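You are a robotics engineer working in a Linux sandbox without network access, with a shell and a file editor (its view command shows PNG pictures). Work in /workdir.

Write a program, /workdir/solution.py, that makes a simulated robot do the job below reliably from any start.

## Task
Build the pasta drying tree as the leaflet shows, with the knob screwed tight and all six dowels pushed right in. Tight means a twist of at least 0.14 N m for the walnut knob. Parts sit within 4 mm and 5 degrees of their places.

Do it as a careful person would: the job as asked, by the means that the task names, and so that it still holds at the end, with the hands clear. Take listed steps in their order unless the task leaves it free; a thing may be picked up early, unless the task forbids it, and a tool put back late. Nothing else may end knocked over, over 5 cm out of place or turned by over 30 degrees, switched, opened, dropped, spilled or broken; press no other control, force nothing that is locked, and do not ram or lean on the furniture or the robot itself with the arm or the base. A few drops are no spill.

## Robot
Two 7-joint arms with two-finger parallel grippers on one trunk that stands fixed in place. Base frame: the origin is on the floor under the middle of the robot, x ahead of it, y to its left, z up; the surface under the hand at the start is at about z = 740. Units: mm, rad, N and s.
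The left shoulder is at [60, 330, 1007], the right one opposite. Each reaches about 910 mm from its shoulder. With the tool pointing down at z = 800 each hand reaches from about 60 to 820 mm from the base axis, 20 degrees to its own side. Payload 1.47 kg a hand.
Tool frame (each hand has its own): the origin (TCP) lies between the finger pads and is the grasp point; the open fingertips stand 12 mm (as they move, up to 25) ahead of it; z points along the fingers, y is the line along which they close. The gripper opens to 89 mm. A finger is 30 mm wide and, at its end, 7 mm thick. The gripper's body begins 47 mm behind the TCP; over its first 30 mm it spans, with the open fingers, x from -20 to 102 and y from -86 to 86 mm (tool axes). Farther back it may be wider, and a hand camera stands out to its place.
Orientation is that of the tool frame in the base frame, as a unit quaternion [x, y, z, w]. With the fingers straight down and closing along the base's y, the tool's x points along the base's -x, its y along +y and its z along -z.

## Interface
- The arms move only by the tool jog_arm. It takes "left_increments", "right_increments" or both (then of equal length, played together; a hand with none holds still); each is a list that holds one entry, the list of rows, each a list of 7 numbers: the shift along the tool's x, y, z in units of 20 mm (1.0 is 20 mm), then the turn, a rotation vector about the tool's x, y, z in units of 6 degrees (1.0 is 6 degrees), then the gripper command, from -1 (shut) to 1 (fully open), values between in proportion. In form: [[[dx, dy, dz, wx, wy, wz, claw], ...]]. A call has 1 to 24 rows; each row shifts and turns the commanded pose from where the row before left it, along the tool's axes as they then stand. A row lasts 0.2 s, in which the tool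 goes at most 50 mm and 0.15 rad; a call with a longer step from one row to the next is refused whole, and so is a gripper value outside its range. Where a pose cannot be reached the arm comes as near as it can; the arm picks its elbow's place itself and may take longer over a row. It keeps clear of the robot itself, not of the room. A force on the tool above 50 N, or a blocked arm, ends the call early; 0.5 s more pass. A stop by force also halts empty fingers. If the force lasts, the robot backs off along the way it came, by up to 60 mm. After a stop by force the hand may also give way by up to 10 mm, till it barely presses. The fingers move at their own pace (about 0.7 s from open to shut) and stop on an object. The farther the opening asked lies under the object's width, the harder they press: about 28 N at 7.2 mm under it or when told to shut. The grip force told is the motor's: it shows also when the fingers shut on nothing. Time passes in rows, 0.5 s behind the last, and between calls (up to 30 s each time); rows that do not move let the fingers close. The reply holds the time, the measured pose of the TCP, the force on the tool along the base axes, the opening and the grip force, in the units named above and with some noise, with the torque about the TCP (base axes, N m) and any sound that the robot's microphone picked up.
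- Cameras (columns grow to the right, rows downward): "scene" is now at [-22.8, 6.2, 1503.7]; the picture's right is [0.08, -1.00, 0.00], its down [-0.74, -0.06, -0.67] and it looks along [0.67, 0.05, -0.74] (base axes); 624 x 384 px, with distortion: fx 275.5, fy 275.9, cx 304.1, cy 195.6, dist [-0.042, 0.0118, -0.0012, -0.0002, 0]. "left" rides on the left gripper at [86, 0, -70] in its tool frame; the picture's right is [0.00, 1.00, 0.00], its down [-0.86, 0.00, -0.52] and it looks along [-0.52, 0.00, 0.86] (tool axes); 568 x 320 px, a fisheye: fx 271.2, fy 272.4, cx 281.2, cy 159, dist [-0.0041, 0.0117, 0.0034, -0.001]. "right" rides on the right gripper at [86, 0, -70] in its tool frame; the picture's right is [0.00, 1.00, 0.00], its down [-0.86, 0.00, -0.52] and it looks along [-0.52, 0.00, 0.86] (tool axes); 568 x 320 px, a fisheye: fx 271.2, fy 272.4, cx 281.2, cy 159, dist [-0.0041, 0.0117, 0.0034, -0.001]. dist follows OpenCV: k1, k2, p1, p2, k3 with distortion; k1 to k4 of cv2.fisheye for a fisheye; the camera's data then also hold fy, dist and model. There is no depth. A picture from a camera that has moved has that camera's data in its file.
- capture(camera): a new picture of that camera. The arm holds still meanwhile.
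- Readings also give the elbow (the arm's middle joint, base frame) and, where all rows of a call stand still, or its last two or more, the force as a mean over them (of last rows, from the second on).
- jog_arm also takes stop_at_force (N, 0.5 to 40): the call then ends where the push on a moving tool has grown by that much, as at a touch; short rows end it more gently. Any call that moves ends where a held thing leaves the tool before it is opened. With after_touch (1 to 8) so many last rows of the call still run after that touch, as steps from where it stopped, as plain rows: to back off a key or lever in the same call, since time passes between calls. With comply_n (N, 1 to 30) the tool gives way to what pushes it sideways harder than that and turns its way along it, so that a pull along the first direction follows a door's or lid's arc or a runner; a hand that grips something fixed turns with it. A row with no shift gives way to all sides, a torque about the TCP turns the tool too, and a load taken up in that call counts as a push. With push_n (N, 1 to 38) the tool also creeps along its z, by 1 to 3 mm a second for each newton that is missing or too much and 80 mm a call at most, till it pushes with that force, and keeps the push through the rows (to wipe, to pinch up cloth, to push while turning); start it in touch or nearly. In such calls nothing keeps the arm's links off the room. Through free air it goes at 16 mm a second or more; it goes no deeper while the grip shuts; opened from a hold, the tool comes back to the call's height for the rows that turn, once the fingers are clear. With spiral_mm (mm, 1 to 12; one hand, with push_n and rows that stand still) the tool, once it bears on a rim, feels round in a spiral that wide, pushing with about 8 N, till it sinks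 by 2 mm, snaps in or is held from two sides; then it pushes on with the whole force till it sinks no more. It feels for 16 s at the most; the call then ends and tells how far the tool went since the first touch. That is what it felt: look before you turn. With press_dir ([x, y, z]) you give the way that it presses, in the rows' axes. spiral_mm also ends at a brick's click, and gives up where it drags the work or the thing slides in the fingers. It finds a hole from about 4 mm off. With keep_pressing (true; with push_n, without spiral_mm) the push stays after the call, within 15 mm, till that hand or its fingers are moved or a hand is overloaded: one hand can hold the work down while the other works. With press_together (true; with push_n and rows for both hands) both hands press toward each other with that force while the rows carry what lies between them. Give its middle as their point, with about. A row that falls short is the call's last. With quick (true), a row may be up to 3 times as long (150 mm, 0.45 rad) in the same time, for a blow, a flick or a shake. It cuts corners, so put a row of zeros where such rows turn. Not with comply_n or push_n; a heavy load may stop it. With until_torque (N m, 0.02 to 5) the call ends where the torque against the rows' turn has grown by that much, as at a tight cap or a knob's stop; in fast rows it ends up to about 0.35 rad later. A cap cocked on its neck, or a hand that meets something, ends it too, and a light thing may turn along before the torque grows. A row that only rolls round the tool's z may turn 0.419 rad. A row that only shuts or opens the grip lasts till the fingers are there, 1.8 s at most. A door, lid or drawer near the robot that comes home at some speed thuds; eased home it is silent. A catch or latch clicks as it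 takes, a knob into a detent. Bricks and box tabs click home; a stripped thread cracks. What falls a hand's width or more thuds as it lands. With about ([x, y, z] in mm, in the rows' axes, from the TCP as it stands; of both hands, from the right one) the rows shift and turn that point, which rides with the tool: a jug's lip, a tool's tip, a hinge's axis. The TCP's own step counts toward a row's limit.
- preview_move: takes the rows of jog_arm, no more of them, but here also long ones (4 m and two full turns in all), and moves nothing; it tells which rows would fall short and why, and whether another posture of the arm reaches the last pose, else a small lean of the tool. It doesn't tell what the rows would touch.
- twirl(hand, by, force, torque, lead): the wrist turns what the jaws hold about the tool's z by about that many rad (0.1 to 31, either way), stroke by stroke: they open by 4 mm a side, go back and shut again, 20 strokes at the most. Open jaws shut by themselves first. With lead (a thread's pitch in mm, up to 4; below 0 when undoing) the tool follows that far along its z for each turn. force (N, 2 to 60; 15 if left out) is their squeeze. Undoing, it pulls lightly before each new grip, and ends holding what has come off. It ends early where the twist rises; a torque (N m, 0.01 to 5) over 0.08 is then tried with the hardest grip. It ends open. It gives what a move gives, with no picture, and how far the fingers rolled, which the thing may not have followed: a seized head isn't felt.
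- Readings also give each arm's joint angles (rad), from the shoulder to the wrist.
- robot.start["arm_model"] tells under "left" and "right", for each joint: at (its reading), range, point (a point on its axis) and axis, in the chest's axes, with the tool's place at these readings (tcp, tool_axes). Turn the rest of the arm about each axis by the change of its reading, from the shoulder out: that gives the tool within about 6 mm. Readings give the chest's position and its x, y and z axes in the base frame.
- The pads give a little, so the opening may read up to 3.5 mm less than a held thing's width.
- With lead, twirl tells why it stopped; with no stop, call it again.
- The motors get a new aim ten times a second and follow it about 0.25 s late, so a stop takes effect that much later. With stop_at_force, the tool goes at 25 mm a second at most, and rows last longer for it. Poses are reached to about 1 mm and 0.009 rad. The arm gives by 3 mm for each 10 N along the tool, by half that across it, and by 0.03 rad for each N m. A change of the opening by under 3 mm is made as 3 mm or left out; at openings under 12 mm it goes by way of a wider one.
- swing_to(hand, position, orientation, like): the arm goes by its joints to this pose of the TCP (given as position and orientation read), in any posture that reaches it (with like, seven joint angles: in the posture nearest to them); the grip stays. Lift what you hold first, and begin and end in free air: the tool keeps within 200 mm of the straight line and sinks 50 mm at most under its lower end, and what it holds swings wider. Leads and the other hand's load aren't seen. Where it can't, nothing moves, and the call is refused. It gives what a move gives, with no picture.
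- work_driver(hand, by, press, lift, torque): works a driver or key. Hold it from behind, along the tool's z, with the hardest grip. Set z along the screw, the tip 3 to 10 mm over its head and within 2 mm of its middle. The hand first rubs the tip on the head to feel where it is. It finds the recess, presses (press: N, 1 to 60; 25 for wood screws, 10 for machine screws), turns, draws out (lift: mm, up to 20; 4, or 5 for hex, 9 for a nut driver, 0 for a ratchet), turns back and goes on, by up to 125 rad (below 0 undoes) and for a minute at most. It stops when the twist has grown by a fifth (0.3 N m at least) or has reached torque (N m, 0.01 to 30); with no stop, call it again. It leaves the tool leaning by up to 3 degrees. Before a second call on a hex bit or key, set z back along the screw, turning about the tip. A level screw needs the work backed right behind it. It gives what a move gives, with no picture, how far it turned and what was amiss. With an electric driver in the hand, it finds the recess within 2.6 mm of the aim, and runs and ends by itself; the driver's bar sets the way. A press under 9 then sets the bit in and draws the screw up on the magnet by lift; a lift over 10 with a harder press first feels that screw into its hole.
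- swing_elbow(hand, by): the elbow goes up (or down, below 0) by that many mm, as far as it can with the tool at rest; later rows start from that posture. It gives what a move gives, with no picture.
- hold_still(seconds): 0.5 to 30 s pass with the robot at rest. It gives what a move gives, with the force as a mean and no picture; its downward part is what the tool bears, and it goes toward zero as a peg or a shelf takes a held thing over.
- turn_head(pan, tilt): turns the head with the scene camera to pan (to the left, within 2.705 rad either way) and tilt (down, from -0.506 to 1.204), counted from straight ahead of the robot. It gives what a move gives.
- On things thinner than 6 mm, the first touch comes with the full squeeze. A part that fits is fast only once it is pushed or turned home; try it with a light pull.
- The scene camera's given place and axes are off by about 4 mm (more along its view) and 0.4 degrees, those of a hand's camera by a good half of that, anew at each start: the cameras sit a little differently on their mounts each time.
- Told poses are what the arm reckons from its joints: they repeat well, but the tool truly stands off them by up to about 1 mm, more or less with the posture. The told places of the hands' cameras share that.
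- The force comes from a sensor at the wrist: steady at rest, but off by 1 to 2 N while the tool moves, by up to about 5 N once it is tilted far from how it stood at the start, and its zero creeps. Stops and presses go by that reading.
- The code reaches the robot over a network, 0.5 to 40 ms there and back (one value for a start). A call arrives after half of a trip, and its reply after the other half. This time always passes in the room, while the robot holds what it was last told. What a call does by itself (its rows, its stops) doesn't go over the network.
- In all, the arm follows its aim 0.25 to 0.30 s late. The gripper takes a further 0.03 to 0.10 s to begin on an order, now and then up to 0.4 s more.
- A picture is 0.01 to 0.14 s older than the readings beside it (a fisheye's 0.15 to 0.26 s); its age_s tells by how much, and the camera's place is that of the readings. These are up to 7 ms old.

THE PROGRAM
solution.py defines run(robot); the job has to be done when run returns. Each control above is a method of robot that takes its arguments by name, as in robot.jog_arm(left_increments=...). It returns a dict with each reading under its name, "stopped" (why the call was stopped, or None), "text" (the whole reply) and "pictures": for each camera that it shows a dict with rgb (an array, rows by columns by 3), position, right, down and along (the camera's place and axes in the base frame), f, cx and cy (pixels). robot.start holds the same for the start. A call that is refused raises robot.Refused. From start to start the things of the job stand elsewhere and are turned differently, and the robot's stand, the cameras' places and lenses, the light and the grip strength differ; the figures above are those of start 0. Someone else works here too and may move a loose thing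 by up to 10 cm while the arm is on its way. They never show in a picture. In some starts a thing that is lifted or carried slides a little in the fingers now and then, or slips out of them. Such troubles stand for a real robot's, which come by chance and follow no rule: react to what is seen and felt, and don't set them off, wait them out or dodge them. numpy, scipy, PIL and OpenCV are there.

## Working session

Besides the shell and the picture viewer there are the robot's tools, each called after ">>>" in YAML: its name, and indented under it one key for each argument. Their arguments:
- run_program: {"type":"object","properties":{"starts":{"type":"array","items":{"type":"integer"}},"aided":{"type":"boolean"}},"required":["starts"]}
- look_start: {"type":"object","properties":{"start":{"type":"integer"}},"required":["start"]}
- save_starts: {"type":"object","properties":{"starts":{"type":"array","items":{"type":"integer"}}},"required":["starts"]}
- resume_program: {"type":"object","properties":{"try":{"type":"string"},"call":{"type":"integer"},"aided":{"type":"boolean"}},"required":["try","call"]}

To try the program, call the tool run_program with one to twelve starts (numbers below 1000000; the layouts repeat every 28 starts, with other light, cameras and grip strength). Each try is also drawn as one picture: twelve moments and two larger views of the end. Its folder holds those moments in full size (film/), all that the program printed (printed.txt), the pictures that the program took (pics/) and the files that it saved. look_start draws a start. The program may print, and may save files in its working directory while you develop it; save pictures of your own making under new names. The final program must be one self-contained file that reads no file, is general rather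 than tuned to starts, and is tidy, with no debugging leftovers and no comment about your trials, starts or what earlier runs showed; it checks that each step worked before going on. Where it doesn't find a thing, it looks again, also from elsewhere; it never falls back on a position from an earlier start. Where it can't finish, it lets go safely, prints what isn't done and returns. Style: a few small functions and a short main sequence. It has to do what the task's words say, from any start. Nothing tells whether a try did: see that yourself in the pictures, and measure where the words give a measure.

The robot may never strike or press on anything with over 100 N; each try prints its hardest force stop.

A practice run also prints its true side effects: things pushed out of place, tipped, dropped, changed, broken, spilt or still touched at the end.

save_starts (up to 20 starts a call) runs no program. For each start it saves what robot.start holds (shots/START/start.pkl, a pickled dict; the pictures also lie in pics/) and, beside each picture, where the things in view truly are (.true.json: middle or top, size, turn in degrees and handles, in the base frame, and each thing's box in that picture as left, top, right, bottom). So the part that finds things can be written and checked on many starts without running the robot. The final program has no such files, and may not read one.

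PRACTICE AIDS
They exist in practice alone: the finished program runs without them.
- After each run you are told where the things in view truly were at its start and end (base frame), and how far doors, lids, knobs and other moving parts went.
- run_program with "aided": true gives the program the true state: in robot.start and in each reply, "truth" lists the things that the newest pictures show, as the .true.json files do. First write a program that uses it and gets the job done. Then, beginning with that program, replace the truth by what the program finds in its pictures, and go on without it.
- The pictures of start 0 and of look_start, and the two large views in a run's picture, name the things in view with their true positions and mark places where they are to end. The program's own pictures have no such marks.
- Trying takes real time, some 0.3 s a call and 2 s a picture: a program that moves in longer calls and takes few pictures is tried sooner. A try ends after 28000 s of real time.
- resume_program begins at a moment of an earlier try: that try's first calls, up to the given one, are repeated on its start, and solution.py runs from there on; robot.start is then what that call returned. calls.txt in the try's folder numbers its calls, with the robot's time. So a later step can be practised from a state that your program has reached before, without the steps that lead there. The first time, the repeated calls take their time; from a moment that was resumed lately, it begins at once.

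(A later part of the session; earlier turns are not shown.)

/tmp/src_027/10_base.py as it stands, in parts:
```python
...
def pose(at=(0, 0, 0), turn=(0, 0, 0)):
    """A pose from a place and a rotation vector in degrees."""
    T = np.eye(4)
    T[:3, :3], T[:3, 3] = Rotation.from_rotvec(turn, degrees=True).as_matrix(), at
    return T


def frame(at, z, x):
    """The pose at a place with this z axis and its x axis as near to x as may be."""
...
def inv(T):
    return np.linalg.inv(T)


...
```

```bash
cd /workdir; python - <<'EOF'
import sys; sys.path.insert(0,'dev'); from ed import sub
sub('40','''        """Notes a part's new pose; a part of the tree takes the others along."""
        change = T @ inv(self.parts[name])
        for other in self.built if name in self.built else [name]:
            self.parts[other] = change @ self.parts[other]
''','''        """Notes a part's new pose. The tree moves as a whole and stays flat on the table."""
        if name in self.built:
            before, after = (frame(at[:3, 3] * (1, 1, 0), Z, at[:3, 0]) for at in (self.parts[name], T))
            self.parts.update({other: after @ inv(before) @ self.parts[other] for other in self.built})
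        else:
            self.parts[name] = T
''')
EOF
C=230 dev/lt 030_start192 160 340 | grep -v "go_both\|SEAT [0-9]\|jog_arm . \(go\|grip\)<\(hold_hub\|release_hub\)" | awk '/FIT/{k=$1; n[k]++; if(n[k]>3) next} {print}' | head -150
```

```text
162    truth right foot [553, -182, 772] 47/0; post [553, -181, 922] 47/0; hub [553, -181, 1052] -137/0; knob [553, -181, 1088] -133/0
162    FIT 133 hub find<hold_hub<fit_dowel share 0.94 mid [ 552.4 -182.  1051.6] moved [ 0.   0.6 -1.3] [ 0.  -0.   0.7]
173    truth left foot [553, -182, 772] 47/0; post [552, -181, 922] 46/0; hub [552, -181, 1052] -137/0; knob [552, -181, 1088] -133/0
173    FIT 134 dowel find<pick_up<take<fit_dowel share 0.99 mid [454.5 334.5 756.6] moved [-0.5 -2.  -0.4] [0.  0.  1.3]
174 t434/4.4 jog_arm l grip<pick_up<take<fit_dowel  [451.8 415.9 849.4] F [-2.   0.1  0.2] M [0.02, -0.19, 0.36] w 29.9  
175 t435/3.7 jog_arm l go<pick_up<take<fit_dowel  [451.5 384.2 805.1] F [-1.8  0.2  0.1] M [0.0, -0.18, 0.33] w 29.9  
176 t438/5.4 jog_arm l go<pick_up<take<fit_dowel {'stop_at_force': 7} [453.2 364.8 773.1] F [-1.6  0.2  0.3] M [0.02, -0.16, 0.31] w 29.9  
177 t439/2.3 jog_arm l go<pick_up<take<fit_dowel {'stop_at_force': 7} [453.4 364.  773. ] F [-1.8  0.3  0.3] M [0.02, -0.17, 0.34] w 29.9  
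178    truth left foot [553, -182, 772] 47/0; post [552, -181, 922] 46/0; hub [552, -181, 1052] -137/0; knob [552, -181, 1088] -133/0
178    FIT 135 dowel find<pick_up<take<fit_dowel share 0.97 mid [454.5 336.  757.6] moved [0.  1.5 0.6] [-0. -0. -0.]
179 t441/5.0 jog_arm l grip<pick_up<take<fit_dowel  [453.3 363.9 773. ] F [-1.9  0.2  0.2] M [0.0, -0.18, 0.36] w 9.9  
180 t443/5.6 jog_arm l go<pick_up<take<fit_dowel  [453.4 364.3 843.2] F [-1.7  0.2  0.1] M [0.01, -0.17, 0.32] w 9.9  
186    truth left foot [553, -182, 772] 47/0; post [552, -181, 922] 46/0; hub [552, -181, 1052] -137/0; dowel [509, 3, 1058] 83/117; knob [552, -181, 1088] -133/0
186    FIT 136 dowel check_load<start_dowel<fit_dowel share 0.00 mid [ 508.6    2.2 1075.9] moved [0. 0. 0.] [ 0.  0. -0.]
186    FIT 137 dowel check_load<start_dowel<fit_dowel share 0.07 mid [ 508.8    1.7 1074.5] moved [ 1.7  0.  -0.7] [-0.1  0.9  0. ]
186    FIT 138 dowel check_load<start_dowel<fit_dowel share 0.20 mid [ 509.1   -1.4 1081.2] moved [ 0.2  0.2 -0. ] [ 0.3 -0.4 -0. ]
187 t453/8.0 jog_arm l go<start_dowel<fit_dowel {'stop_at_force': 5} [ 508.8   -2.6 1097.1] F [-1.7  0.  -0.1] M [0.02, -0.15, 0.36] w 9.2  
188    truth left foot [553, -182, 772] 47/0; post [552, -181, 922] 46/0; hub [552, -181, 1052] -137/0; dowel [517, -36, 1068] 59/100; knob [552, -181, 1088] -133/0
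188    FIT 142 hub look_at_hub<start_dowel<fit_dowel share 0.93 mid [ 553.  -181.7 1052.3] moved [-0.3  0.3  0.4] [-0.  -0.1 -0. ]
189    truth right foot [553, -182, 772] 47/0; post [552, -181, 922] 46/0; hub [552, -181, 1052] -137/0; dowel [517, -35, 1068] 59/100; knob [552, -181, 1088] -133/0
189    FIT 143 hub look_at_hub<start_dowel<fit_dowel share 0.91 mid [ 552.4 -181.9 1051.3] moved [-0.1 -0.9  1.3] [-0.  0. -0.]
189    FIT 144 dowel check_load<start_dowel<fit_dowel share 0.09 mid [ 515.9  -33.4 1069.3] moved [ 1.2  0.3 -5.2] [ 0.1 -1.6  0. ]
189    FIT 145 dowel check_load<start_dowel<fit_dowel share 0.37 mid [ 515.6  -31.8 1069.6] moved [ 1.2  0.4 -3.6] [ 0.1 -1.6  0. ]
190 t455/3.8 jog_arm l go<start_dowel<fit_dowel {'stop_at_force': 5} [ 511.2   -6.  1097.4] F [-1.8  0.1  0.2] M [0.06, -0.13, 0.36] w 9.2  
191    truth left foot [553, -182, 772] 47/0; post [552, -181, 922] 46/0; hub [552, -181, 1052] -137/0; dowel [519, -40, 1070] 53/98; knob [552, -181, 1088] -133/0
191    FIT 152 hub look_at_hub<start_dowel<fit_dowel share 0.90 mid [ 552.7 -181.7 1052.4] moved [-0.2  0.3  0.2] [-0. -0. -0.]
192    truth right foot [553, -182, 772] 47/0; post [552, -181, 922] 46/0; hub [552, -181, 1052] -137/0; dowel [519, -40, 1070] 53/98; knob [552, -181, 1088] -133/0
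192    FIT 153 hub look_at_hub<start_dowel<fit_dowel share 0.91 mid [ 552.4 -181.9 1051.3] moved [-0.2 -0.9  1.3] [-0.  0. -0.]
192    FIT 154 dowel check_load<start_dowel<fit_dowel share 0.89 mid [ 518.9  -40.2 1070.1] moved [ 0.1  0.  -0.3] [-0.1  0.1  0. ]
192    FIT 155 dowel check_load<start_dowel<fit_dowel share 0.91 mid [ 519.   -40.3 1070.3] moved [-0.1 -0.1 -0.3] [-0.1 -0.1  0. ]
193 t456/3.2 jog_arm l go<start_dowel<fit_dowel {'stop_at_force': 4} [ 511.5  -10.1 1096.1] F [-1.8 -0.1  0.1] M [0.05, -0.13, 0.37] w 9.2  
194 t457/3.1 jog_arm l go<start_dowel<fit_dowel {'stop_at_force': 4} [ 513.5  -18.  1096.1] F [-2.1  0.2  0.1] M [0.04, -0.16, 0.41] w 9.2  
194 ## SEAT started 5.7
197 ## Setback: the dowel has slipped out of the fingers
198 t462/3.4 jog_arm l grip<let_go<free_hands  [ 513.4  -28.2 1094.2] F [-1.7 -0.2 -0.2] M [0.01, -0.15, 0.37] w 22.0  
199 t464/4.8 jog_arm l go<let_go<free_hands  [ 501.3   25.7 1160.5] F [-1.7 -0.3  0.1] M [0.06, -0.14, 0.36] w 22.0  
200 t466/2.2 jog_arm r grip<let_go<free_hands  [ 550.9 -175.7 1077.3] F [ 0.3  0.1 -0.3] M [0.0, 0.05, 0.01] w 88.9  
201 t468/2.1 jog_arm r go<let_go<free_hands  [ 550.5 -176.  1178.8] F [ 0.3  0.1 -0.1] M [-0.01, 0.03, 0.01] w 88.9  
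212 t484/1.1 turn_head r survey {'pan': 0, 'tilt': 0.85} [ 330.9 -619.  1080.4] F [ 0.3 -0.5 -0.3] M [0.06, 0.02, 0.03] w 88.9  
213    truth scene foot [553, -182, 772] 47/0; post [552, -182, 922] 47/0; hub [552, -182, 1052] -136/0; dowel [522, -55, 1065] 45/97; knob [552, -182, 1088] -133/0
213 ## SEAT sighting foot 0.93 [ 547.5 -185.   740. ] 0.0
213 ## SEAT sighting dowel 1.0 [500. 340. 740.] 94.0
218    truth right foot [553, -182, 772] 47/0; post [552, -182, 922] 47/0; hub [552, -182, 1052] -136/0; dowel [522, -55, 1065] 45/97; knob [552, -182, 1088] -133/0
218    FIT 156 hub find<hold_hub<fit_dowel share 0.86 mid [ 552.4 -182.3 1051.4] moved [-0.  -0.3 -1.5] [ 0.  -0.   0.7]
223 t502/5.8 jog_arm l grip<open<pick_up<take<fit_dowel  [ 329.5  620.5 1079.7] F [-0.4 -0.2  0.2] M [0.04, -0.03, -0.01] w 88.9  
231    truth left foot [553, -182, 772] 47/0; post [552, -182, 922] 47/0; hub [552, -182, 1052] -136/0; dowel [521, -54, 1065] 44/97; knob [552, -182, 1088] -133/0
231    FIT 157 dowel find<pick_up<take<fit_dowel share 0.99 mid [494.2 337.4 756.8] moved [-5.8 -2.6 -0.2] [-0.  -0.  -0.8]
232 t512/4.4 jog_arm l grip<pick_up<take<fit_dowel  [505.  261.3 849.8] F [-0.3  0.4  0.5] M [-0.06, 0.02, -0.01] w 29.7  
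233 t514/3.6 jog_arm l go<pick_up<take<fit_dowel  [497.8 286.8 804.5] F [-0.4  0.3  0.7] M [-0.07, 0.01, -0.04] w 29.7  
234 t516/5.9 jog_arm l go<pick_up<take<fit_dowel {'stop_at_force': 7} [495.5 307.4 773.3] F [-0.4  0.5  0.6] M [-0.07, 0.0, -0.03] w 29.7  
235    truth left foot [553, -182, 772] 47/0; post [552, -182, 922] 47/0; hub [552, -182, 1052] -136/0; dowel [521, -54, 1065] 43/97; knob [552, -182, 1088] -133/0
235    FIT 158 dowel find<pick_up<take<fit_dowel share 0.99 mid [494.2 335.7 757.1] moved [-0.  -1.7  0.1] [0.  0.  0.1]
236 t518/4.7 jog_arm l grip<pick_up<take<fit_dowel  [495.6 307.4 773.3] F [-0.2  0.4  0.7] M [-0.04, 0.01, 0.0] w 9.9  
237 t520/5.8 jog_arm l go<pick_up<take<fit_dowel  [495.5 307.8 843.4] F [-0.3  0.2  0.4] M [-0.04, 0.02, -0.02] w 9.9  
249 t534/3.6 swing_to l swing<travel<start_dowel<fit_dowel  [ 491.4   42.7 1045.7] F [-1.6  0.   0.8] M [0.07, -0.2, 0.18] w 0.0 STOP stopped (left hand): the held thing left the tool; the commanded pose is now the measured one he
249 ## Setback: the dowel has slipped out of the fingers
250 t535/3.7 jog_arm l grip<let_go<free_hands  [ 491.3   42.7 1045.7] F [-1.7  0.1  0.5] M [0.04, -0.22, 0.19] w 22.0  
251 t537/5.0 jog_arm l go<let_go<free_hands  [ 485.8   76.3 1136.8] F [-1.6  0.   0.4] M [0.04, -0.21, 0.19] w 22.0  
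252 t539/3.7 jog_arm r grip<let_go<free_hands  [ 551.8 -181.7 1076.8] F [ 0.4 -0.3  0. ] M [0.05, 0.06, 0.01] w 88.9  
253 t541/2.6 jog_arm r go<let_go<free_hands  [ 551.6 -181.9 1178.6] F [ 0.2 -0.1 -0.3] M [0.01, 0.03, 0.01] w 88.9  
263 t556/0.9 turn_head r survey {'pan': 0, 'tilt': 0.85} [ 330.9 -620.1 1080.5] F [ 0.6 -0.7 -0.2] M [0.09, 0.06, 0.02] w 88.9  
264    truth scene foot [553, -182, 772] 47/0; post [552, -182, 922] 47/0; hub [552, -182, 1052] -136/0; dowel [522, -54, 1064] 43/96; dowel [463, 6, 745] 29/90; knob [552, -182, 1088] -133/0
264 ## SEAT sighting foot 0.93 [ 547.5 -180.   740. ] 0.0
264 ## SEAT sighting dowel 1.0 [620. 345. 740.] 94.0
271    truth right foot [553, -182, 772] 47/0; post [552, -182, 922] 47/0; hub [552, -182, 1052] -136/0; dowel [522, -54, 1064] 43/96; dowel [463, 6, 745] 29/90; knob [552, -182, 1088] -133/0
271    FIT 159 hub find<hold_hub<fit_dowel share 0.84 mid [ 552.4 -182.2 1051.4] moved [ 0.   0.1 -1.5] [-0.   0.  -0.2]
271    FIT 160 hub find<hold_hub<fit_dowel share 0.82 mid [ 552.4 -182.2 1051.5] moved [ 0.   0.1 -1.4] [-0.   0.  -0.1]
271    FIT 161 hub find<hold_hub<fit_dowel share 0.83 mid [ 552.4 -182.2 1051.4] moved [ 0.   0.1 -1.4] [ -0.    0.  -20.2]
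276 t579/4.4 jog_arm l grip<open<pick_up<take<fit_dowel  [ 330.7  619.9 1079.7] F [-0.3  0.   0.8] M [-0.03, -0.01, -0.01] w 88.9  
284    truth left foot [553, -182, 772] 47/0; post [552, -182, 922] 47/0; hub [552, -182, 1052] -136/0; dowel [522, -54, 1064] 42/96; dowel [463, 6, 745] 29/90; knob [552, -182, 1088] -133/0
284    FIT 257 dowel find<pick_up<take<fit_dowel share 0.99 mid [613.7 343.2 756.8] moved [-6.3 -1.8 -0.2] [ 0.   0.  -0.7]
285 t591/5.1 jog_arm l grip<pick_up<take<fit_dowel  [613.9 424.2 849.8] F [-1.8 -0.1  0.7] M [0.09, -0.18, 0.34] w 29.7  
286 t592/5.2 jog_arm l go<pick_up<take<fit_dowel  [610.6 393.2 805.2] F [-1.7  0.2  0.8] M [0.08, -0.16, 0.32] w 29.7  
287 t595/6.8 jog_arm l go<pick_up<take<fit_dowel {'stop_at_force': 7} [612.  373.7 773.4] F [-1.5  0.1  0.8] M [0.09, -0.16, 0.31] w 29.7  
288    truth left foot [553, -182, 772] 47/0; post [552, -182, 922] 47/0; hub [552, -182, 1052] -136/0; dowel [522, -54, 1064] 42/96; dowel [463, 6, 745] 29/90; knob [552, -182, 1088] -133/0
288    FIT 258 dowel find<pick_up<take<fit_dowel share 0.99 mid [613.3 345.4 758.2] moved [-0.4  2.2  1.2] [-0.  -0.  -0.1]
289 t596/5.1 jog_arm l grip<pick_up<take<fit_dowel  [612.  373.6 773.4] F [-1.5  0.   1. ] M [0.09, -0.15, 0.31] w 9.7  
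290 t598/6.8 jog_arm l go<pick_up<take<fit_dowel  [611.8 373.6 843.3] F [-1.5 -0.3  0.6] M [0.12, -0.16, 0.3] w 9.7  
296    truth left foot [553, -182, 772] 47/0; post [552, -182, 922] 47/0; hub [552, -182, 1052] -136/0; dowel [510, -58, 1063] 44/95; dowel [463, 6, 745] 29/90; dowel [509, 1, 1076] 35/99; knob [552, -182, 1088] -133/0
296    FIT 259 dowel check_load<start_dowel<fit_dowel share 0.61 mid [ 508.5    1.7 1076.2] moved [ 0.1 -0.2 -0.4] [-0.6  0.1  0. ]
296    FIT 260 dowel check_load<start_dowel<fit_dowel share 0.88 mid [ 508.5    2.  1075.9] moved [ 0.6 -0.2 -0.3] [-0.6  0.5  0. ]
297 t607/8.3 jog_arm l go<start_dowel<fit_dowel {'stop_at_force': 5} [ 506.    -3.1 1093.4] F [1.2 2.5 2.2] M [-0.06, -0.3, 0.65] w 9.9  
298    truth left foot [553, -182, 772] 47/0; post [552, -182, 922] 47/0; hub [552, -183, 1052] -136/0; dowel [508, -59, 1061] 43/95; dowel [463, 6, 745] 29/90; dowel [516, -29, 1074] 35/97; knob [552, -183, 1088] -133/0
298    FIT 261 hub look_at_hub<start_dowel<fit_dowel share 0.52 mid [ 551.9 -182.2 1053.1] moved [ 0.4  0.  -0.2] [ 0.   0.1 -0. ]
299    truth right foot [553, -182, 772] 47/0; post [552, -182, 922] 47/0; hub [552, -183, 1052] -136/0; dowel [508, -59, 1061] 43/95; dowel [463, 6, 745] 29/90; dowel [516, -29, 1074] 35/97; knob [552, -183, 1088] -133/0
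299    FIT 262 hub look_at_hub<start_dowel<fit_dowel share 0.71 mid [ 552.3 -183.1 1051.4] moved [-0.9 -0.5  1.7] [-0.1  0.1 -0.1]
299    FIT 263 dowel check_load<start_dowel<fit_dowel share 0.66 mid [ 515.5  -27.6 1076.4] moved [-3.2 -0.4  0.2] [-0.8  0.3 -0. ]
299    FIT 264 dowel check_load<start_dowel<fit_dowel share 0.65 mid [ 515.6  -27.6 1076.2] moved [-2.9 -0.5  0.2] [-0.8  0.4 -0. ]
300 t611/13.0 jog_arm l go<start_dowel<fit_dowel {'stop_at_force': 5} [ 506.9  -16.8 1087. ] F [-0.3  1.4  2. ] M [-0.04, -0.22, 0.3] w 9.9  
301    truth left foot [553, -182, 772] 47/0; post [552, -182, 922] 46/0; hub [552, -182, 1052] -136/0; dowel [508, -59, 1060] 40/94; dowel [463, 6, 745] 29/90; dowel [515, -43, 1069] 19/92; knob [552, -182, 1088] -133/0
301    FIT 317 hub look_at_hub<start_dowel<fit_dowel share 0.79 mid [ 552.4 -182.  1052.3] moved [0.3 0.2 0.5] [-0.   0.  -0.1]
302    truth right foot [553, -182, 772] 47/0; post [552, -182, 922] 46/0; hub [552, -182, 1052] -136/0; dowel [508, -59, 1060] 40/94; dowel [463, 6, 745] 29/90; dowel [515, -43, 1069] 19/92; knob [552, -182, 1088] -133/0
302    FIT 318 hub look_at_hub<start_dowel<fit_dowel share 0.67 mid [ 552.6 -182.7 1051.4] moved [-0.5 -0.5  1.6] [-0.1  0.1 -0.2]
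302    FIT 319 dowel check_load<start_dowel<fit_dowel share 0.80 mid [ 515.2  -43.2 1070.3] moved [ 1.9  0.1 -1.7] [ 0.8  5.8 -0. ]
302    FIT 320 dowel check_load<start_dowel<fit_dowel share 0.86 mid [ 515.2  -43.2 1070.2] moved [ 1.9  0.1 -1.7] [ 0.8  5.8 -0. ]
303 t613/4.2 jog_arm l go<start_dowel<fit_dowel {'stop_at_force': 4} [ 509.2  -20.8 1088.6] F [-1.6 -0.3  2.1] M [-0.04, -0.2, 0.2] w 9.9  
304 t614/3.5 jog_arm l go<start_dowel<fit_dowel {'stop_at_force': 4} [ 509.1  -20.  1088.6] F [-1.2 -0.1  0.7] M [-0.01, -0.17, 0.2] w 9.9  
305 t615/3.4 jog_arm l go<start_dowel<fit_dowel {'stop_at_force': 4} [ 510.8  -23.3 1088.8] F [-1.5  0.4  0.6] M [0.05, -0.16, 0.19] w 9.9 STOP stopped in row 2 (left hand): the force on the tool changed by as much as was asked; t
306 t632/58.4 jog_arm l press<start_dowel<fit_dowel {'push_n': 8, 'press_dir': [0.67, -0.01, 0.75], 'spiral_mm': 3} [ 513.3  -27.2 1088.1] F [-3.   7.   0.3] M [0.12, -0.14, 0.2] w 9.9  the left tool went since the first touch: [0
307 t635/8.4 jog_arm l press<start_dowel<fit_dowel {'push_n': 1, 'press_dir': [0.67, -0.01, 0.74]} [ 511.2  -24.5 1089.6] F [-1.5  1.4 -0.3] M [0.09, -0.16, 0.22] w 9.9  
307 ## SEAT started -1.0
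308 t637/4.8 jog_arm l go<start_dowel<fit_dowel {'stop_at_force': 5} [ 505.1   -4.1 1091.3] F [-1.5  0.   0.2] M [0.02, -0.2, 0.21] w 9.9  
309    truth left foot [553, -182, 772] 47/0; post [553, -183, 922] 46/0; hub [553, -184, 1052] -136/1; dowel [510, -60, 1058] 34/93; dowel [463, 6, 745] 29/90; dowel [513, -28, 1072] 16/91; knob [553, -184, 1088] -133/0
309    FIT 321 hub look_at_hub<start_dowel<fit_dowel share 0.63 mid [ 552.9 -183.  1053.7] moved [-0.3 -0.7 -0.3] [ 0.1 -0.  -0. ]
310    truth right foot [553, -182, 772] 47/0; post [553, -183, 922] 46/0; hub [553, -184, 1052] -136/1; dowel [510, -60, 1058] 34/93; dowel [463, 6, 745] 29/90; dowel [513, -28, 1072] 16/91; knob [553, -184, 1088] -133/0
310    FIT 322 hub look_at_hub<start_dowel<fit_dowel share 0.71 mid [ 553.2 -184.4 1051.4] moved [-0.9  1.6  2.3] [ 0.2 -0.   0.1]
310    FIT 323 dowel check_load<start_dowel<fit_dowel share 0.81 mid [ 512.8  -26.1 1072.5] moved [3.2 0.5 2.5] [ 0.5  6.9 -0. ]
310    FIT 324 dowel check_load<start_dowel<fit_dowel share 0.93 mid [ 512.8  -26.  1072.6] moved [3.2 0.6 2.5] [ 0.5  7.  -0. ]
311 t639/5.7 jog_arm l go<start_dowel<fit_dowel {'stop_at_force': 5} [ 509.5  -20.7 1092. ] F [-1.1  0.3  1.1] M [-0.06, -0.17, 0.15] w 9.9  
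312    truth left foot [553, -182, 772] 47/0; post [553, -183, 922] 46/0; hub [553, -184, 1052] -136/1; dowel [509, -60, 1058] 34/92; dowel [463, 6, 745] 29/90; dowel [518, -42, 1071] 25/94; knob [553, -184, 1088] -134/0
312    FIT 325 hub look_at_hub<start_dowel<fit_dowel share 0.31 mid [ 552.9 -182.9 1053.5] moved [-0.3 -0.6 -0.3] [ 0.1 -0.  -0. ]
313    truth right foot [553, -182, 772] 47/0; post [553, -183, 922] 46/0; hub [553, -184, 1052] -136/1; dowel [509, -60, 1058] 34/92; dowel [463, 6, 745] 29/90; dowel [518, -42, 1071] 25/94; knob [553, -184, 1088] -134/0
313    FIT 326 hub look_at_hub<start_dowel<fit_dowel share 0.73 mid [ 553.1 -184.4 1051.4] moved [-1.   1.4  2.3] [ 0.2 -0.   0.1]
313    FIT 327 dowel check_load<start_dowel<fit_dowel share 0.63 mid [ 517.8  -40.4 1069.5] moved [ 2.8 -0.2 -0.8] [-0.2  4.5 -0. ]
313    FIT 328 dowel check_load<start_dowel<fit_dowel share 0.61 mid [ 517.8  -40.4 1069.5] moved [ 2.8 -0.2 -0.8] [-0.1  4.5 -0. ]
314 t643/10.5 jog_arm l go<start_dowel<fit_dowel {'stop_at_force': 4} [ 509.7  -27.  1093.8] F [-1.6  0.   1.4] M [-0.13, -0.2, 0.1] w 9.9  
315 t644/3.5 jog_arm l go<start_dowel<fit_dowel {'stop_at_force': 4} [ 511.7  -30.4 1092.7] F [-1.6  0.7  0.3] M [0.04, -0.16, 0.11] w 9.9 STOP stopped in row 2 (left hand): the force on the tool changed by as much as was asked; t
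316 t662/46.3 jog_arm l press<start_dowel<fit_dowel {'push_n': 8, 'press_dir': [0.8, -0.01, 0.6], 'spiral_mm': 3} [ 514.   -33.3 1093.6] F [-3.1  6.5 -0.3] M [0.27, -0.04, 0.05] w 9.9  the left tool went since the first touch: [0.
317 t665/7.0 jog_arm l press<start_dowel<fit_dowel {'push_n': 1, 'press_dir': [0.81, -0.01, 0.58]} [ 510.9  -31.8 1095.9] F [-1.2  1.   0.5] M [0.05, -0.18, 0.17] w 9.9  
317 ## SEAT started -2.8
318 t666/4.1 jog_arm l go<start_dowel<fit_dowel {'stop_at_force': 5} [ 506.8  -10.5 1096.5] F [-0.9 -0.2  0.5] M [0.05, -0.12, 0.1] w 9.9  
319    truth left foot [553, -182, 772] 47/0; post [553, -183, 922] 46/1; hub [554, -185, 1052] -136/1; dowel [511, -61, 1057] 30/92; dowel [463, 6, 745] 29/90; dowel [515, -29, 1075] 24/93; knob [554, -186, 1088] -133/1
319    FIT 381 hub look_at_hub<start_dowel<fit_dowel share 0.00 mid [ 552.4 -182.2 1052.9] moved [ 0. -0.  0.] [-0.  0. -0.]
320    truth right foot [553, -182, 772] 47/0; post [553, -183, 922] 46/1; hub [554, -185, 1052] -136/1; dowel [511, -61, 1057] 30/92; dowel [463, 6, 745] 29/90; dowel [515, -29, 1075] 24/93; knob [554, -186, 1088] -133/1
320    FIT 382 hub look_at_hub<start_dowel<fit_dowel share 0.72 mid [ 554.2 -185.7 1051.4] moved [-1.   2.9  3.1] [ 0.2 -0.1  0.1]
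320    FIT 383 dowel check_load<start_dowel<fit_dowel share 0.56 mid [ 514.5  -26.5 1072.7] moved [ 1.2 -0.1  1.5] [ 0.2  4.4 -0. ]
320    FIT 384 dowel check_load<start_dowel<fit_dowel share 0.70 mid [ 514.5  -26.5 1072.6] moved [ 1.3 -0.1  1.4] [ 0.2  4.4 -0. ]
321 t671/10.2 jog_arm l go<start_dowel<fit_dowel {'stop_at_force': 5} [ 509.5  -26.5 1094.9] F [-1.4  0.   1.9] M [-0.13, -0.16, 0.05] w 9.9  
322    truth left foot [553, -182, 772] 47/0; post [553, -183, 922] 46/1; hub [554, -185, 1052] -136/1; dowel [511, -61, 1057] 29/92; dowel [463, 6, 745] 29/90; dowel [517, -43, 1073] 30/95; knob [554, -186, 1088] -134/1
322    FIT 437 hub look_at_hub<start_dowel<fit_dowel share 0.00 mid [ 552.4 -182.2 1052.9] moved [ 0. -0.  0.] [0. 0. 0.]
323    truth right foot [553, -182, 772] 47/0; post [553, -183, 922] 46/1; hub [554, -185, 1052] -136/1; dowel [511, -61, 1057] 29/92; dowel [463, 6, 745] 29/90; dowel [517, -43, 1073] 30/95; knob [554, -186, 1088] -134/1
323    FIT 438 hub look_at_hub<start_dowel<fit_dowel share 0.71 mid [ 554.2 -185.9 1051.4] moved [-1.1  3.   3.3] [ 0.2 -0.1  0.1]
323    FIT 439 dowel check_load<start_dowel<fit_dowel share 0.68 mid [ 517.1  -40.8 1070. ] moved [ 0.9 -0.1 -0.3] [ 0.   3.4 -0. ]
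323    FIT 440 dowel check_load<start_dowel<fit_dowel share 0.68 mid [ 517.2  -40.9 1070. ] moved [ 0.8 -0.1 -0.4] [-0.   3.3 -0. ]
324 t676/10.2 jog_arm l go<start_dowel<fit_dowel {'stop_at_force': 4} [ 510.6  -31.  1095.1] F [-1.2  0.1  1.3] M [-0.07, -0.13, 0.06] w 9.9  
325 t677/3.0 jog_arm l go<start_dowel<fit_dowel {'stop_at_force': 4} [ 513.1  -34.4 1093.4] F [-1.   0.4  0.1] M [0.06, -0.12, 0.09] w 9.9 STOP stopped in row 2 (left hand): the force on the tool changed by as much as was asked; t
326 t694/48.0 jog_arm l press<start_dowel<fit_dowel {'push_n': 8, 'press_dir': [0.87, -0.0, 0.49], 'spiral_mm': 3} [ 515.4  -37.1 1093.6] F [-3.3  7.3  1. ] M [0.13, -0.09, 0.05] w 9.9  the left tool went since the first touch: [0
327 t697/7.2 jog_arm l press<start_dowel<fit_dowel {'push_n': 1, 'press_dir': [0.88, -0.0, 0.48]} [ 512.9  -35.7 1094.4] F [-0.9  0.4  0.3] M [0.06, -0.12, 0.1] w 9.9  
327 ## SEAT started -3.1
328 t700/5.9 jog_arm l go<start_dowel<fit_dowel  [ 501.5    4.4 1099.2] F [-1.1 -0.2  0.3] M [0.04, -0.14, 0.1] w 9.9  
328 ## Setback: the dowel does not find its hole
329 t701/2.6 jog_arm r grip<let_go<free_hands  [ 554.7 -186.7 1077. ] F [ 0.4 -0.1 -0.3] M [0.01, 0.05, 0.01] w 88.9  
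330 t703/2.8 jog_arm r go<let_go<free_hands  [ 554.9 -187.4 1179. ] F [ 0.3 -0.3 -0.4] M [0.07, 0.04, 0.0] w 88.9  
335 t709/1.9 swing_to l swing<travel<hover<survey  [560.4  70.  798.4] F [-1.4  0.4  1. ] M [-0.03, -0.21, 0.15] w 0.0 STOP stopped (left hand): the held thing left the tool; the commanded pose is now the measured one stopped (lef
335 ## Setback: the dowel has slipped out of the fingers
336 t711/1.6 jog_arm l grip<let_go<free_hands  [560.2  69.9 799.3] F [-1.3  0.3  0.8] M [-0.03, -0.19, 0.14] w 22.0  
337 t713/1.8 jog_arm l go<let_go<free_hands  [580.7  90.9 893.2] F [-1.5  0.1  0.7] M [0.0, -0.21, 0.14] w 22.0  
338 t714/1.3 jog_arm r grip<let_go<free_hands  [ 554.9 -187.4 1179. ] F [ 0.5 -0.1 -0.2] M [0.01, 0.07, 0.01] w 88.9  
339 t716/1.4 jog_arm r go<let_go<free_hands  [ 554.  -187.2 1238.7] F [ 0.5  0.  -0.4] M [0.01, 0.06, 0.0] w 88.9  right hand out of reach, approached as far as the arm can: row 4 (row 4: the arm is stretched; short by 9.0 mm and 
```

```bash
cd /workdir; C=260 dev/lt 030_start192 486 570 | grep -v "go_both\|SEAT [0-9]\|jog_arm . \(go\|grip\)<\(hold_hub\|release_hub\)" | awk '/FIT/{k=$1; n[k]++; if(n[k]>1) next} {print}' | head -50; echo ======; C=260 dev/lt 030_start174 160 280 | grep "truth left\|truth scene\|FIT.*dowel find\|##" | awk '/FIT/{k=$1; n[k]++; if(n[k]>4) next} {print}' | head -50
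```

```text
486 t996/4.2 jog_arm l go<start_dowel<fit_dowel {'stop_at_force': 5} [ 511.3  -37.8 1093.8] F [-2.   2.2 -0.1] M [-0.14, -0.15, -0.01] w 9.7 STOP stopped in row 2 (left hand): the force on the tool changed by as much as was asked (hand on the other arm); the c
487    truth left foot [553, -182, 772] 46/0; post [553, -184, 922] 46/1; hub [553, -186, 1052] -133/1; dowel [504, -64, 1057] 31/91; dowel [459, 4, 745] 29/90; dowel [508, -41, 1071] -171/86; dowel [541, 42, 750] -40/87; knob [554, -186, 1088] -133/1
487    FIT 873 hub look_at_hub<start_dowel<fit_dowel share 0.00 mid [ 552.3 -182.1 1052.9] moved [ 0. -0.  0.] [-0. -0. -0.]
488    truth right foot [553, -182, 772] 46/0; post [553, -184, 922] 46/1; hub [553, -186, 1052] -133/1; dowel [504, -64, 1057] 32/92; dowel [459, 4, 745] 29/90; dowel [508, -41, 1071] -171/86; dowel [541, 42, 750] -40/87; knob [553, -186, 1088] -133/1
488    FIT 874 hub look_at_hub<start_dowel<fit_dowel share 0.67 mid [ 553.6 -186.3 1051.4] moved [-1.7  2.6  3.2] [ 0.1 -0.2  0.2]
489 t998/4.6 jog_arm l go<start_dowel<fit_dowel {'stop_at_force': 4} [ 512.6  -38.  1094.7] F [-0.7  1.1 -0.3] M [-0.1, -0.04, 0.05] w 9.7 STOP stopped in row 2 (left hand): the force on the tool changed by as much as was asked (hand on the other arm); the com
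490 t998/2.9 jog_arm l go<start_dowel<fit_dowel {'stop_at_force': 4} [ 512.1  -38.  1094.7] F [-0.7  0.4  0.5] M [-0.05, -0.07, 0.02] w 9.7 STOP stopped in row 2 (left hand): the force on the tool changed by as much as was asked (hand on the other arm); the co
491 t1004/16.7 jog_arm l press<start_dowel<fit_dowel {'push_n': 8, 'press_dir': [1.0, -0.01, 0.09], 'spiral_mm': 3} [ 517.   -49.1 1088.6] F [-2.   4.1  2.2] M [-0.15, -0.11, -0.02] w 9.9 STOP stopped in row 10 (left hand): it sank and bears again, or is held 
492 t1007/8.0 jog_arm l press<start_dowel<fit_dowel {'push_n': 1, 'press_dir': [0.98, -0.0, 0.18]} [ 516.8  -49.1 1088.7] F [-1.9  1.2  0.5] M [-0.11, -0.19, 0.0] w 9.7  
492 ## SEAT started -7.0
493 t1008/3.5 jog_arm l go<start_dowel<fit_dowel  [ 505.   -14.2 1097.5] F [-0.3  0.1  2.9] M [-0.25, -0.14, 0.05] w 9.7  
493 ## Setback: the dowel does not find its hole
494 t1010/2.6 jog_arm r grip<let_go<free_hands  [ 554.8 -189.3 1077.4] F [ 0.3 -0.1 -0.2] M [0.04, 0.05, 0.0] w 88.9  
495 t1012/2.6 jog_arm r go<let_go<free_hands  [ 555.7 -189.6 1179.4] F [ 0.5  0.1 -0.2] M [0.0, 0.08, 0.0] w 88.9  
495 == STEP 5 fit_dowel cpu64 pic111 1
498    truth right foot [553, -182, 772] 46/0; post [553, -182, 922] 47/0; hub [553, -182, 1052] -133/0; dowel [503, -60, 1053] 23/90; dowel [459, 4, 745] 29/90; dowel [500, -16, 1074] -178/83; dowel [541, 42, 750] -40/87; knob [553, -181, 1088] -133/0
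498    FIT 889 hub find<hold_hub<fit_dowel share 0.82 mid [ 552.8 -182.6 1051.6] moved [ 0.5 -0.4 -1.3] [-0.  0. -0.]
501 ## Setback: the left hand cannot get there
502 t1026/2.5 jog_arm r grip<let_go<free_hands  [ 553.  -182.4 1076.5] F [0.6 0.1 0. ] M [-0.01, 0.08, 0.01] w 88.9  
503 t1028/2.5 jog_arm r go<let_go<free_hands  [ 552.6 -183.2 1178.4] F [0.5 0.1 0. ] M [0.02, 0.07, 0.0] w 88.9  
516 t1044/1.2 turn_head r survey {'pan': 0, 'tilt': 0.85} [ 329.8 -619.8 1080.2] F [ 0.6 -0.1 -0.4] M [0.01, 0.05, -0.01] w 88.9  
517    truth scene foot [553, -182, 772] 46/0; post [553, -182, 922] 47/0; hub [553, -182, 1052] -133/0; dowel [503, -60, 1053] 23/90; dowel [459, 4, 745] 29/90; dowel [623, 70, 775] -85/91; dowel [541, 42, 750] -40/87; knob [553, -181, 1088] -133/0
517 ## SEAT sighting foot 0.93 [ 547.5 -185.   740. ] 0.0
522    truth right foot [553, -182, 772] 46/0; post [553, -182, 922] 47/0; hub [553, -182, 1052] -133/0; dowel [503, -60, 1053] 23/90; dowel [459, 4, 745] 29/90; dowel [623, 70, 775] -85/91; dowel [541, 42, 750] -40/87; knob [553, -181, 1088] -133/0
522    FIT 987 hub find<hold_hub<fit_dowel share 0.90 mid [ 552.7 -182.2 1051.5] moved [-0.1  0.3 -1.4] [ 0.  -0.  -0.3]
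526 ## Setback: the left hand cannot get there
527 t1059/2.4 jog_arm r grip<let_go<free_hands  [ 552.2 -182.7 1077.5] F [ 0.4  0.3 -0.1] M [-0.03, 0.06, 0.0] w 88.9  
528 t1061/3.1 jog_arm r go<let_go<free_hands  [ 552.  -182.2 1179. ] F [ 0.5  0.2 -0.4] M [-0.01, 0.07, 0.02] w 88.9  
536 t1073/1.4 turn_head r survey {'pan': 0, 'tilt': 0.85} [ 331.  -620.4 1080.3] F [ 0.6 -0.3 -0.6] M [0.03, 0.04, 0.0] w 88.9  
537    truth scene foot [553, -182, 772] 46/0; post [553, -181, 922] 47/0; hub [553, -182, 1052] -133/0; dowel [503, -60, 1053] 23/90; dowel [459, 4, 745] 29/90; dowel [623, 130, 775] -85/91; dowel [541, 42, 750] -40/87; knob [552, -181, 1088] -133/0
537 ## SEAT sighting foot 0.93 [ 547.5 -185.   740. ] 0.0
542    truth right foot [553, -182, 772] 46/0; post [553, -181, 922] 47/0; hub [553, -182, 1052] -133/0; dowel [503, -60, 1053] 23/90; dowel [459, 4, 745] 29/90; dowel [623, 131, 775] -85/91; dowel [541, 42, 750] -40/87; knob [552, -181, 1088] -133/0
542    FIT 988 hub find<hold_hub<fit_dowel share 0.90 mid [ 552.8 -182.3 1051.4] moved [ 0.1 -0.  -1.5] [ 0.  0. -0.]
545 ## Setback: the left hand cannot get there
546 t1086/2.4 jog_arm r grip<let_go<free_hands  [ 552.  -182.3 1076.4] F [ 0.4  0.2 -0.3] M [-0.01, 0.06, 0.01] w 88.9  
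547 t1088/2.6 jog_arm r go<let_go<free_hands  [ 552.6 -182.2 1178.2] F [ 0.4  0.1 -0.3] M [0.0, 0.06, 0.0] w 88.9  
555 t1099/1.5 turn_head r survey {'pan': 0, 'tilt': 0.85} [ 331.2 -620.  1080.1] F [ 0.6 -0.5 -0.3] M [0.05, 0.07, 0.01] w 88.9  
556    truth scene foot [553, -182, 772] 46/0; post [553, -182, 922] 47/0; hub [553, -182, 1052] -133/0; dowel [503, -60, 1053] 23/90; dowel [459, 4, 745] 29/90; dowel [563, 70, 775] -85/91; dowel [541, 42, 750] -40/87; knob [552, -181, 1088] -133/0
556 ## SEAT sighting foot 0.93 [ 547.5 -185.   740. ] 0.0
561    truth right foot [553, -182, 772] 46/0; post [553, -182, 922] 47/0; hub [553, -182, 1052] -133/0; dowel [503, -60, 1053] 23/90; dowel [459, 4, 745] 29/90; dowel [563, 71, 775] -85/91; dowel [541, 42, 750] -40/87; knob [552, -181, 1088] -133/0
561    FIT 989 hub find<hold_hub<fit_dowel share 0.93 mid [ 552.3 -182.3 1051.6] moved [-0.5 -0.  -1.3] [ 0. -0. -0.]
565 ## Setback: the left hand cannot get there
566 t1114/2.6 jog_arm r grip<let_go<free_hands  [ 552.5 -182.4 1077.2] F [0.5 0.  0.1] M [0.01, 0.07, 0.0] w 88.9  
567 t1116/2.7 jog_arm r go<let_go<free_hands  [ 552.1 -182.5 1178.7] F [ 0.4  0.  -0.4] M [0.01, 0.06, 0.01] w 88.9  
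======
176    truth left foot [555, -181, 772] 37/0; post [555, -181, 922] 97/0; hub [555, -181, 1052] 160/0; knob [555, -181, 1088] -141/0
176    FIT 131 dowel find<pick_up<take<fit_dowel share 0.04 mid [455.7 329.  757. ] moved [ 1.7 11.7 -0. ] [ 0.  -0.  -0.1]
176    FIT 132 dowel find<pick_up<take<fit_dowel share 0.13 mid [453.4 329.5 757. ] moved [-0.6 12.2 -0. ] [0.  0.  0.1]
176 ## Setback: the dowel is not where it was
192    truth scene foot [555, -181, 772] 37/0; post [555, -181, 922] 97/0; hub [555, -181, 1052] 160/0; knob [555, -181, 1088] -141/0
192 ## SEAT sighting foot 0.92 [ 562.5 -175.   740. ] 0.0
192 ## SEAT sighting dowel 1.0 [455.  317.5 740. ] 80.0
209    truth left foot [555, -181, 772] 37/0; post [555, -181, 922] 97/0; hub [555, -181, 1052] 160/0; knob [555, -181, 1088] -141/0
209    FIT 134 dowel find<pick_up<take<fit_dowel share 0.00 mid [454.1 317.7 757. ] moved [-0.9  0.2  0. ] [-0.  -0.  -0.1]
209    FIT 135 dowel find<pick_up<take<fit_dowel share 0.13 mid [452.5 321.7 756.9] moved [-2.5  4.2 -0.1] [-0.   0.   0.1]
209 ## Setback: the dowel is not where it was
225    truth scene foot [555, -181, 772] 37/0; post [555, -181, 922] 97/0; hub [555, -181, 1052] 160/0; knob [555, -181, 1088] -141/0
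225 ## SEAT sighting foot 0.92 [ 562.5 -175.   740. ] 0.0
225 ## SEAT sighting dowel 1.0 [455.  317.5 740. ] 80.0
241    truth left foot [555, -181, 772] 37/0; post [554, -181, 922] 97/0; hub [554, -181, 1052] 160/0; knob [554, -181, 1088] -141/0
241    FIT 137 dowel find<pick_up<take<fit_dowel share 0.00 mid [453.9 317.7 757. ] moved [-1.1  0.2  0. ] [-0.  -0.  -0.1]
241    FIT 138 dowel find<pick_up<take<fit_dowel share 0.14 mid [453.6 329.8 757. ] moved [-1.4 12.3 -0. ] [-0.   0.   0.2]
241 ## Setback: the dowel is not where it was
257    truth scene foot [555, -181, 772] 37/0; post [555, -181, 922] 97/0; hub [555, -181, 1052] 160/0; knob [555, -181, 1088] -141/0
257 ## SEAT sighting foot 0.92 [ 562.5 -172.5  740. ] 0.0
257 ## SEAT sighting dowel 1.0 [455.  317.5 740. ] 80.0
273    truth left foot [555, -181, 772] 37/0; post [555, -181, 922] 98/0; hub [555, -181, 1052] 160/0; knob [555, -181, 1088] -141/0
273    FIT 140 dowel find<pick_up<take<fit_dowel share 0.00 mid [456.8 317.2 757. ] moved [ 1.8 -0.3 -0. ] [-0.   0.  -0.4]
273    FIT 141 dowel find<pick_up<take<fit_dowel share 0.17 mid [452.5 323.9 757.2] moved [-2.5  6.4  0.2] [ 0.  -0.   0.1]
273 ## Setback: the dowel is not where it was
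```

```bash
cd /workdir; C=260 dev/lt 030_start187 60 125 | grep "truth\|FIT\|##\|STOP" | awk '/FIT/{k=$1; n[k]++; if(n[k]>4) next} {print}' | head -50; echo =====;  C=330 dev/lt 030_start187 340 380 | grep -v "go_both\|SEAT [0-9]" | awk '/FIT/{k=$1; n[k]++; if(n[k]>1) next} {print}' | head -30
```

```text
61    truth right foot [607, -128, 772] 149/0; post [521, -240, 960] 120/0; hub [659, -445, 758] -6/0; knob [553, -343, 758] -6/0
61    FIT 15 post check_load<hold_over<push_on share 0.98 mid [ 520.7 -239.7  961.3] moved [-0.7 -0.5 -0.8] [-0.3  0.2 -0.1]
61    FIT 16 post check_load<hold_over<push_on share 0.98 mid [ 520.7 -239.6  961.4] moved [-0.7 -0.4 -0.7] [-0.3  0.2  0.7]
61    FIT 17 post check_load<hold_over<push_on share 0.98 mid [ 520.7 -239.7  961.3] moved [-0.7 -0.5 -0.8] [-0.3  0.2 -0.1]
61    FIT 18 post check_load<hold_over<push_on share 0.98 mid [ 520.7 -239.6  961.4] moved [-0.7 -0.4 -0.7] [-0.3  0.2  0.7]
67    truth right foot [607, -128, 772] 149/0; post [732, -196, 963] 91/0; hub [659, -445, 758] -6/0; knob [553, -343, 758] -6/0
67    FIT 20 post check_load<hold_over<push_on share 0.89 mid [ 732.3 -195.4  962.5] moved [-0.2 -0.  -0.6] [ 0.1 -0.   0.2]
67    FIT 21 post check_load<hold_over<push_on share 0.95 mid [ 732.4 -195.4  962.8] moved [-0.1 -0.  -0.4] [ 0.  -0.   0.6]
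67    FIT 22 post check_load<hold_over<push_on share 0.89 mid [ 732.3 -195.4  962.5] moved [-0.2 -0.  -0.6] [ 0.1 -0.   0.2]
67    FIT 23 post check_load<hold_over<push_on share 0.95 mid [ 732.4 -195.4  962.8] moved [-0.1 -0.  -0.4] [ 0.  -0.   0.6]
70    truth right foot [607, -128, 772] 149/0; post [606, -128, 981] 89/0; hub [659, -445, 758] -6/0; knob [553, -343, 758] -6/0
70    FIT 25 post check_load<hold_over<push_on share 0.84 mid [ 606.1 -128.   981.7] moved [0.1 0.  0.3] [ 0.1  0.  -1. ]
70    FIT 26 post check_load<hold_over<push_on share 0.97 mid [ 606.3 -127.9  979.7] moved [-0.1  0.  -1.7] [0.  0.2 0.4]
70    FIT 27 post check_load<hold_over<push_on share 0.84 mid [ 606.1 -128.   981.7] moved [0.1 0.  0.3] [ 0.1  0.  -1. ]
70    FIT 28 post check_load<hold_over<push_on share 0.97 mid [ 606.3 -127.9  979.7] moved [-0.1  0.  -1.7] [0.  0.2 0.4]
74 ## SEAT post [ 0.4 -1.3 -1.6] [0.  0.6 2.4]
81    truth right foot [606, -129, 772] 150/0; post [606, -129, 922] 90/0; hub [659, -445, 758] -6/0; knob [553, -343, 758] -6/0
81    FIT 29 hub find<pick_up<take<push_on share 0.24 mid [ 651.7 -439.1  757.9] moved [ 1.7 -9.1 -0.1] [-0.  -0.  -6.3]
81    FIT 30 hub find<pick_up<take<push_on share 0.20 mid [ 653.5 -430.6  757.9] moved [ 3.5 -0.6 -0.1] [-0.   0.  -0.3]
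81    FIT 31 hub find<pick_up<take<push_on share 0.00 mid [ 762.5 -500.   758. ] moved [0. 0. 0.] [0. 0. 0.]
81    FIT 32 hub find<pick_up<take<push_on share 0.13 mid [ 756.6 -495.1  757.9] moved [-5.9  4.9 -0.1] [ 0.   0.  -0.3]
81 ## Setback: the hub is not where it was
95    truth scene foot [606, -129, 772] 150/0; post [606, -129, 922] 90/0; hub [659, -445, 758] -6/0; knob [553, -343, 758] -6/0
95 ## SEAT sighting foot 0.93 [ 602.5 -117.5  740. ] 0.0
95 ## SEAT sighting rest 0.99 [522.5 235.  740. ] 70.0
95 ## SEAT sighting hub 0.7 [ 650. -430.  740.] 0.0
95 ## SEAT sighting knob 0.95 [ 550.  -332.5  740. ] 0.0
101    truth right foot [606, -129, 772] 150/0; post [606, -129, 922] 90/0; hub [659, -445, 758] -6/0; knob [553, -343, 758] -6/0
101    FIT 43 hub find<pick_up<take<push_on share 0.09 mid [ 651.4 -438.2  757.8] moved [ 1.4 -8.2 -0.2] [-0.   0.  19.3]
101    FIT 44 hub find<pick_up<take<push_on share 0.16 mid [ 648.1 -436.4  758.1] moved [-1.9 -6.4  0.1] [0.  0.  0.1]
101    FIT 45 hub find<pick_up<take<push_on share 0.00 mid [ 642.5 -307.5  758. ] moved [0. 0. 0.] [0. 0. 0.]
101    FIT 46 hub find<pick_up<take<push_on share 0.29 mid [ 646.5 -309.7  757.8] moved [ 4.  -2.2 -0.2] [ 0.  -0.   3.6]
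101 ## Setback: the hub is not where it was
114    truth scene foot [606, -129, 772] 150/0; post [606, -129, 922] 90/0; hub [659, -445, 758] -6/0; knob [553, -343, 758] -6/0
114 ## SEAT sighting foot 0.93 [ 602.5 -117.5  740. ] 0.0
114 ## SEAT sighting rest 0.99 [522.5 235.  740. ] 70.0
114 ## SEAT sighting hub 0.7 [ 650. -430.  740.] 0.0
114 ## SEAT sighting knob 0.95 [ 550.  -332.5  740. ] 0.0
120    truth right foot [606, -129, 772] 150/0; post [606, -129, 922] 90/0; hub [659, -445, 758] -6/0; knob [553, -343, 758] -6/0
120    FIT 57 hub find<pick_up<take<push_on share 0.05 mid [ 649.9 -437.3  758. ] moved [-0.1 -7.3 -0. ] [-0. -0. 15.]
120    FIT 58 hub find<pick_up<take<push_on share 0.13 mid [ 647.9 -435.4  757.9] moved [-2.1 -5.4 -0.1] [-0.  0. -0.]
120    FIT 59 hub find<pick_up<take<push_on share 0.93 mid [ 659.4 -444.6  757. ] moved [-10.6   2.9  -1. ] [-0.  -0.  -6.4]
123    truth right foot [606, -129, 772] 150/0; post [606, -129, 922] 90/0; hub [659, -445, 758] -6/0; knob [553, -343, 758] -6/0
123    FIT 60 hub find<pick_up<take<push_on share 0.97 mid [ 659.  -444.9  757.9] moved [-0.3 -0.3 -0.1] [-0.   0.  -0.2]
=====
343    truth right foot [556, -177, 772] 105/0; post [556, -177, 922] 45/0; hub [556, -177, 1052] -19/0; dowel [641, -101, 1062] 98/84; knob [556, -177, 1088] -74/0
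343    FIT 104 hub find<hold_hub<fit_dowel share 0.80 mid [ 555.6 -176.5 1051. ] moved [-1.   0.5 -0.9] [ 0.  -0.   1.2]
344 t628/6.1 jog_arm r go<hold_hub<fit_dowel {'stop_at_force': 6} [ 555.8 -177.3 1086.2] F [-0.1 -0.2  0.2] M [0.06, -0.01, -0.02] w 88.8  
345 t629/1.1 jog_arm r go<hold_hub<fit_dowel {'stop_at_force': 6} [ 556.1 -176.5 1086. ] F [-0.3 -0.3  0.3] M [0.07, -0.05, -0.01] w 88.8  
346 t630/1.5 jog_arm r go<hold_hub<fit_dowel {'stop_at_force': 6} [ 556.  -176.4 1075.5] F [-0.5 -0.7  0.3] M [0.13, -0.07, -0.01] w 88.8  
347 t632/4.8 jog_arm r grip<hold_hub<fit_dowel  [ 555.9 -176.4 1075.6] F [-0.4 -0.6  0.4] M [0.12, -0.16, -0.01] w 79.9  
348 t634/5.9 jog_arm l grip<open<pick_up<take<fit_dowel  [ 493.7   79.  1082.3] F [ 1.8 -0.9  0.3] M [0.06, 0.06, -0.19] w 88.8  
356 swing_to swing<travel<pick_up<take<fit_dowel REFUSED it found no way there; nothing moved {'position': [427.018, 115.613, 899.138], 'like': [-0.897, -1.252, 1.506, 2.256, 0.643, 1.091, 1.078]} [[-0.761, -1.101, 1.314, 2.272, 0.754, 1.094, 0.677], [0.183, 0.148, 0.129, 1.55, -0.021, 1.45, -0.918]]
359 swing_to swing<travel<pick_up<take<fit_dowel REFUSED it found no way there; nothing moved {'position': [439.048, 181.145, 849.566], 'like': [-1.029, -1.386, 1.7, 2.238, 0.514, 1.077, 1.489]} [[-0.848, -1.11, 1.491, 2.288, 0.853, 1.119, 1.485], [0.183, 0.148, 0.131, 1.55, -0.021, 1.45, -0.918]]
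360 swing_to swing<travel<pick_up<take<fit_dowel REFUSED it found no way there; nothing moved {'position': [470.228, 164.388, 950.995], 'like': [-0.959, -1.348, 1.343, 2.361, 0.883, 1.001, 1.537]} [[-0.848, -1.11, 1.491, 2.288, 0.853, 1.119, 1.485], [0.183, 0.148, 0.131, 1.55, -0.021, 1.45, -0.918]]
362 swing_to swing<travel<pick_up<take<fit_dowel REFUSED it found no way there; nothing moved {'position': [439.048, 181.145, 849.566], 'like': [-1.029, -1.386, 1.7, 2.238, 0.514, 1.077, 1.489]} [[-0.96, -1.091, 1.538, 2.292, 0.686, 0.988, 1.101], [0.183, 0.148, 0.131, 1.55, -0.021, 1.45, -0.918]]
365 swing_to swing<travel<pick_up<take<fit_dowel REFUSED it found no way there; nothing moved {'position': [439.048, 181.145, 849.566], 'like': [-1.029, -1.386, 1.7, 2.238, 0.514, 1.077, 1.489]} [[-1.014, -1.154, 1.66, 2.344, 0.517, 1.082, 1.478], [0.183, 0.148, 0.131, 1.55, -0.021, 1.449, -0.918]]
365 ## Setback: the left hand cannot get there
366 t650/3.0 jog_arm l grip<let_go<free_hands  [405.3 199.  841.8] F [ 1.1 -0.2 -1.6] M [0.16, 0.09, 0.12] w 88.8  
367 t652/5.4 jog_arm l go<let_go<free_hands  [397.3 158.6 927.6] F [ 1.2 -0.2 -1.8] M [0.17, 0.09, 0.12] w 88.8  
368 t654/2.1 jog_arm r grip<let_go<free_hands  [ 556.  -176.4 1075.5] F [-0.6 -0.3 -0.1] M [0.08, -0.08, -0.02] w 88.8  
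369 t656/2.1 jog_arm r go<let_go<free_hands  [ 555.8 -176.  1177.9] F [-0.8 -0.4  0.2] M [0.09, -0.13, -0.01] w 88.8  
380 t670/0.9 turn_head r survey {'pan': 0, 'tilt': 0.85} [ 330.  -620.  1079.9] F [-1.2  0.2 -0.7] M [-0.03, -0.2, 0.05] w 88.8  
```

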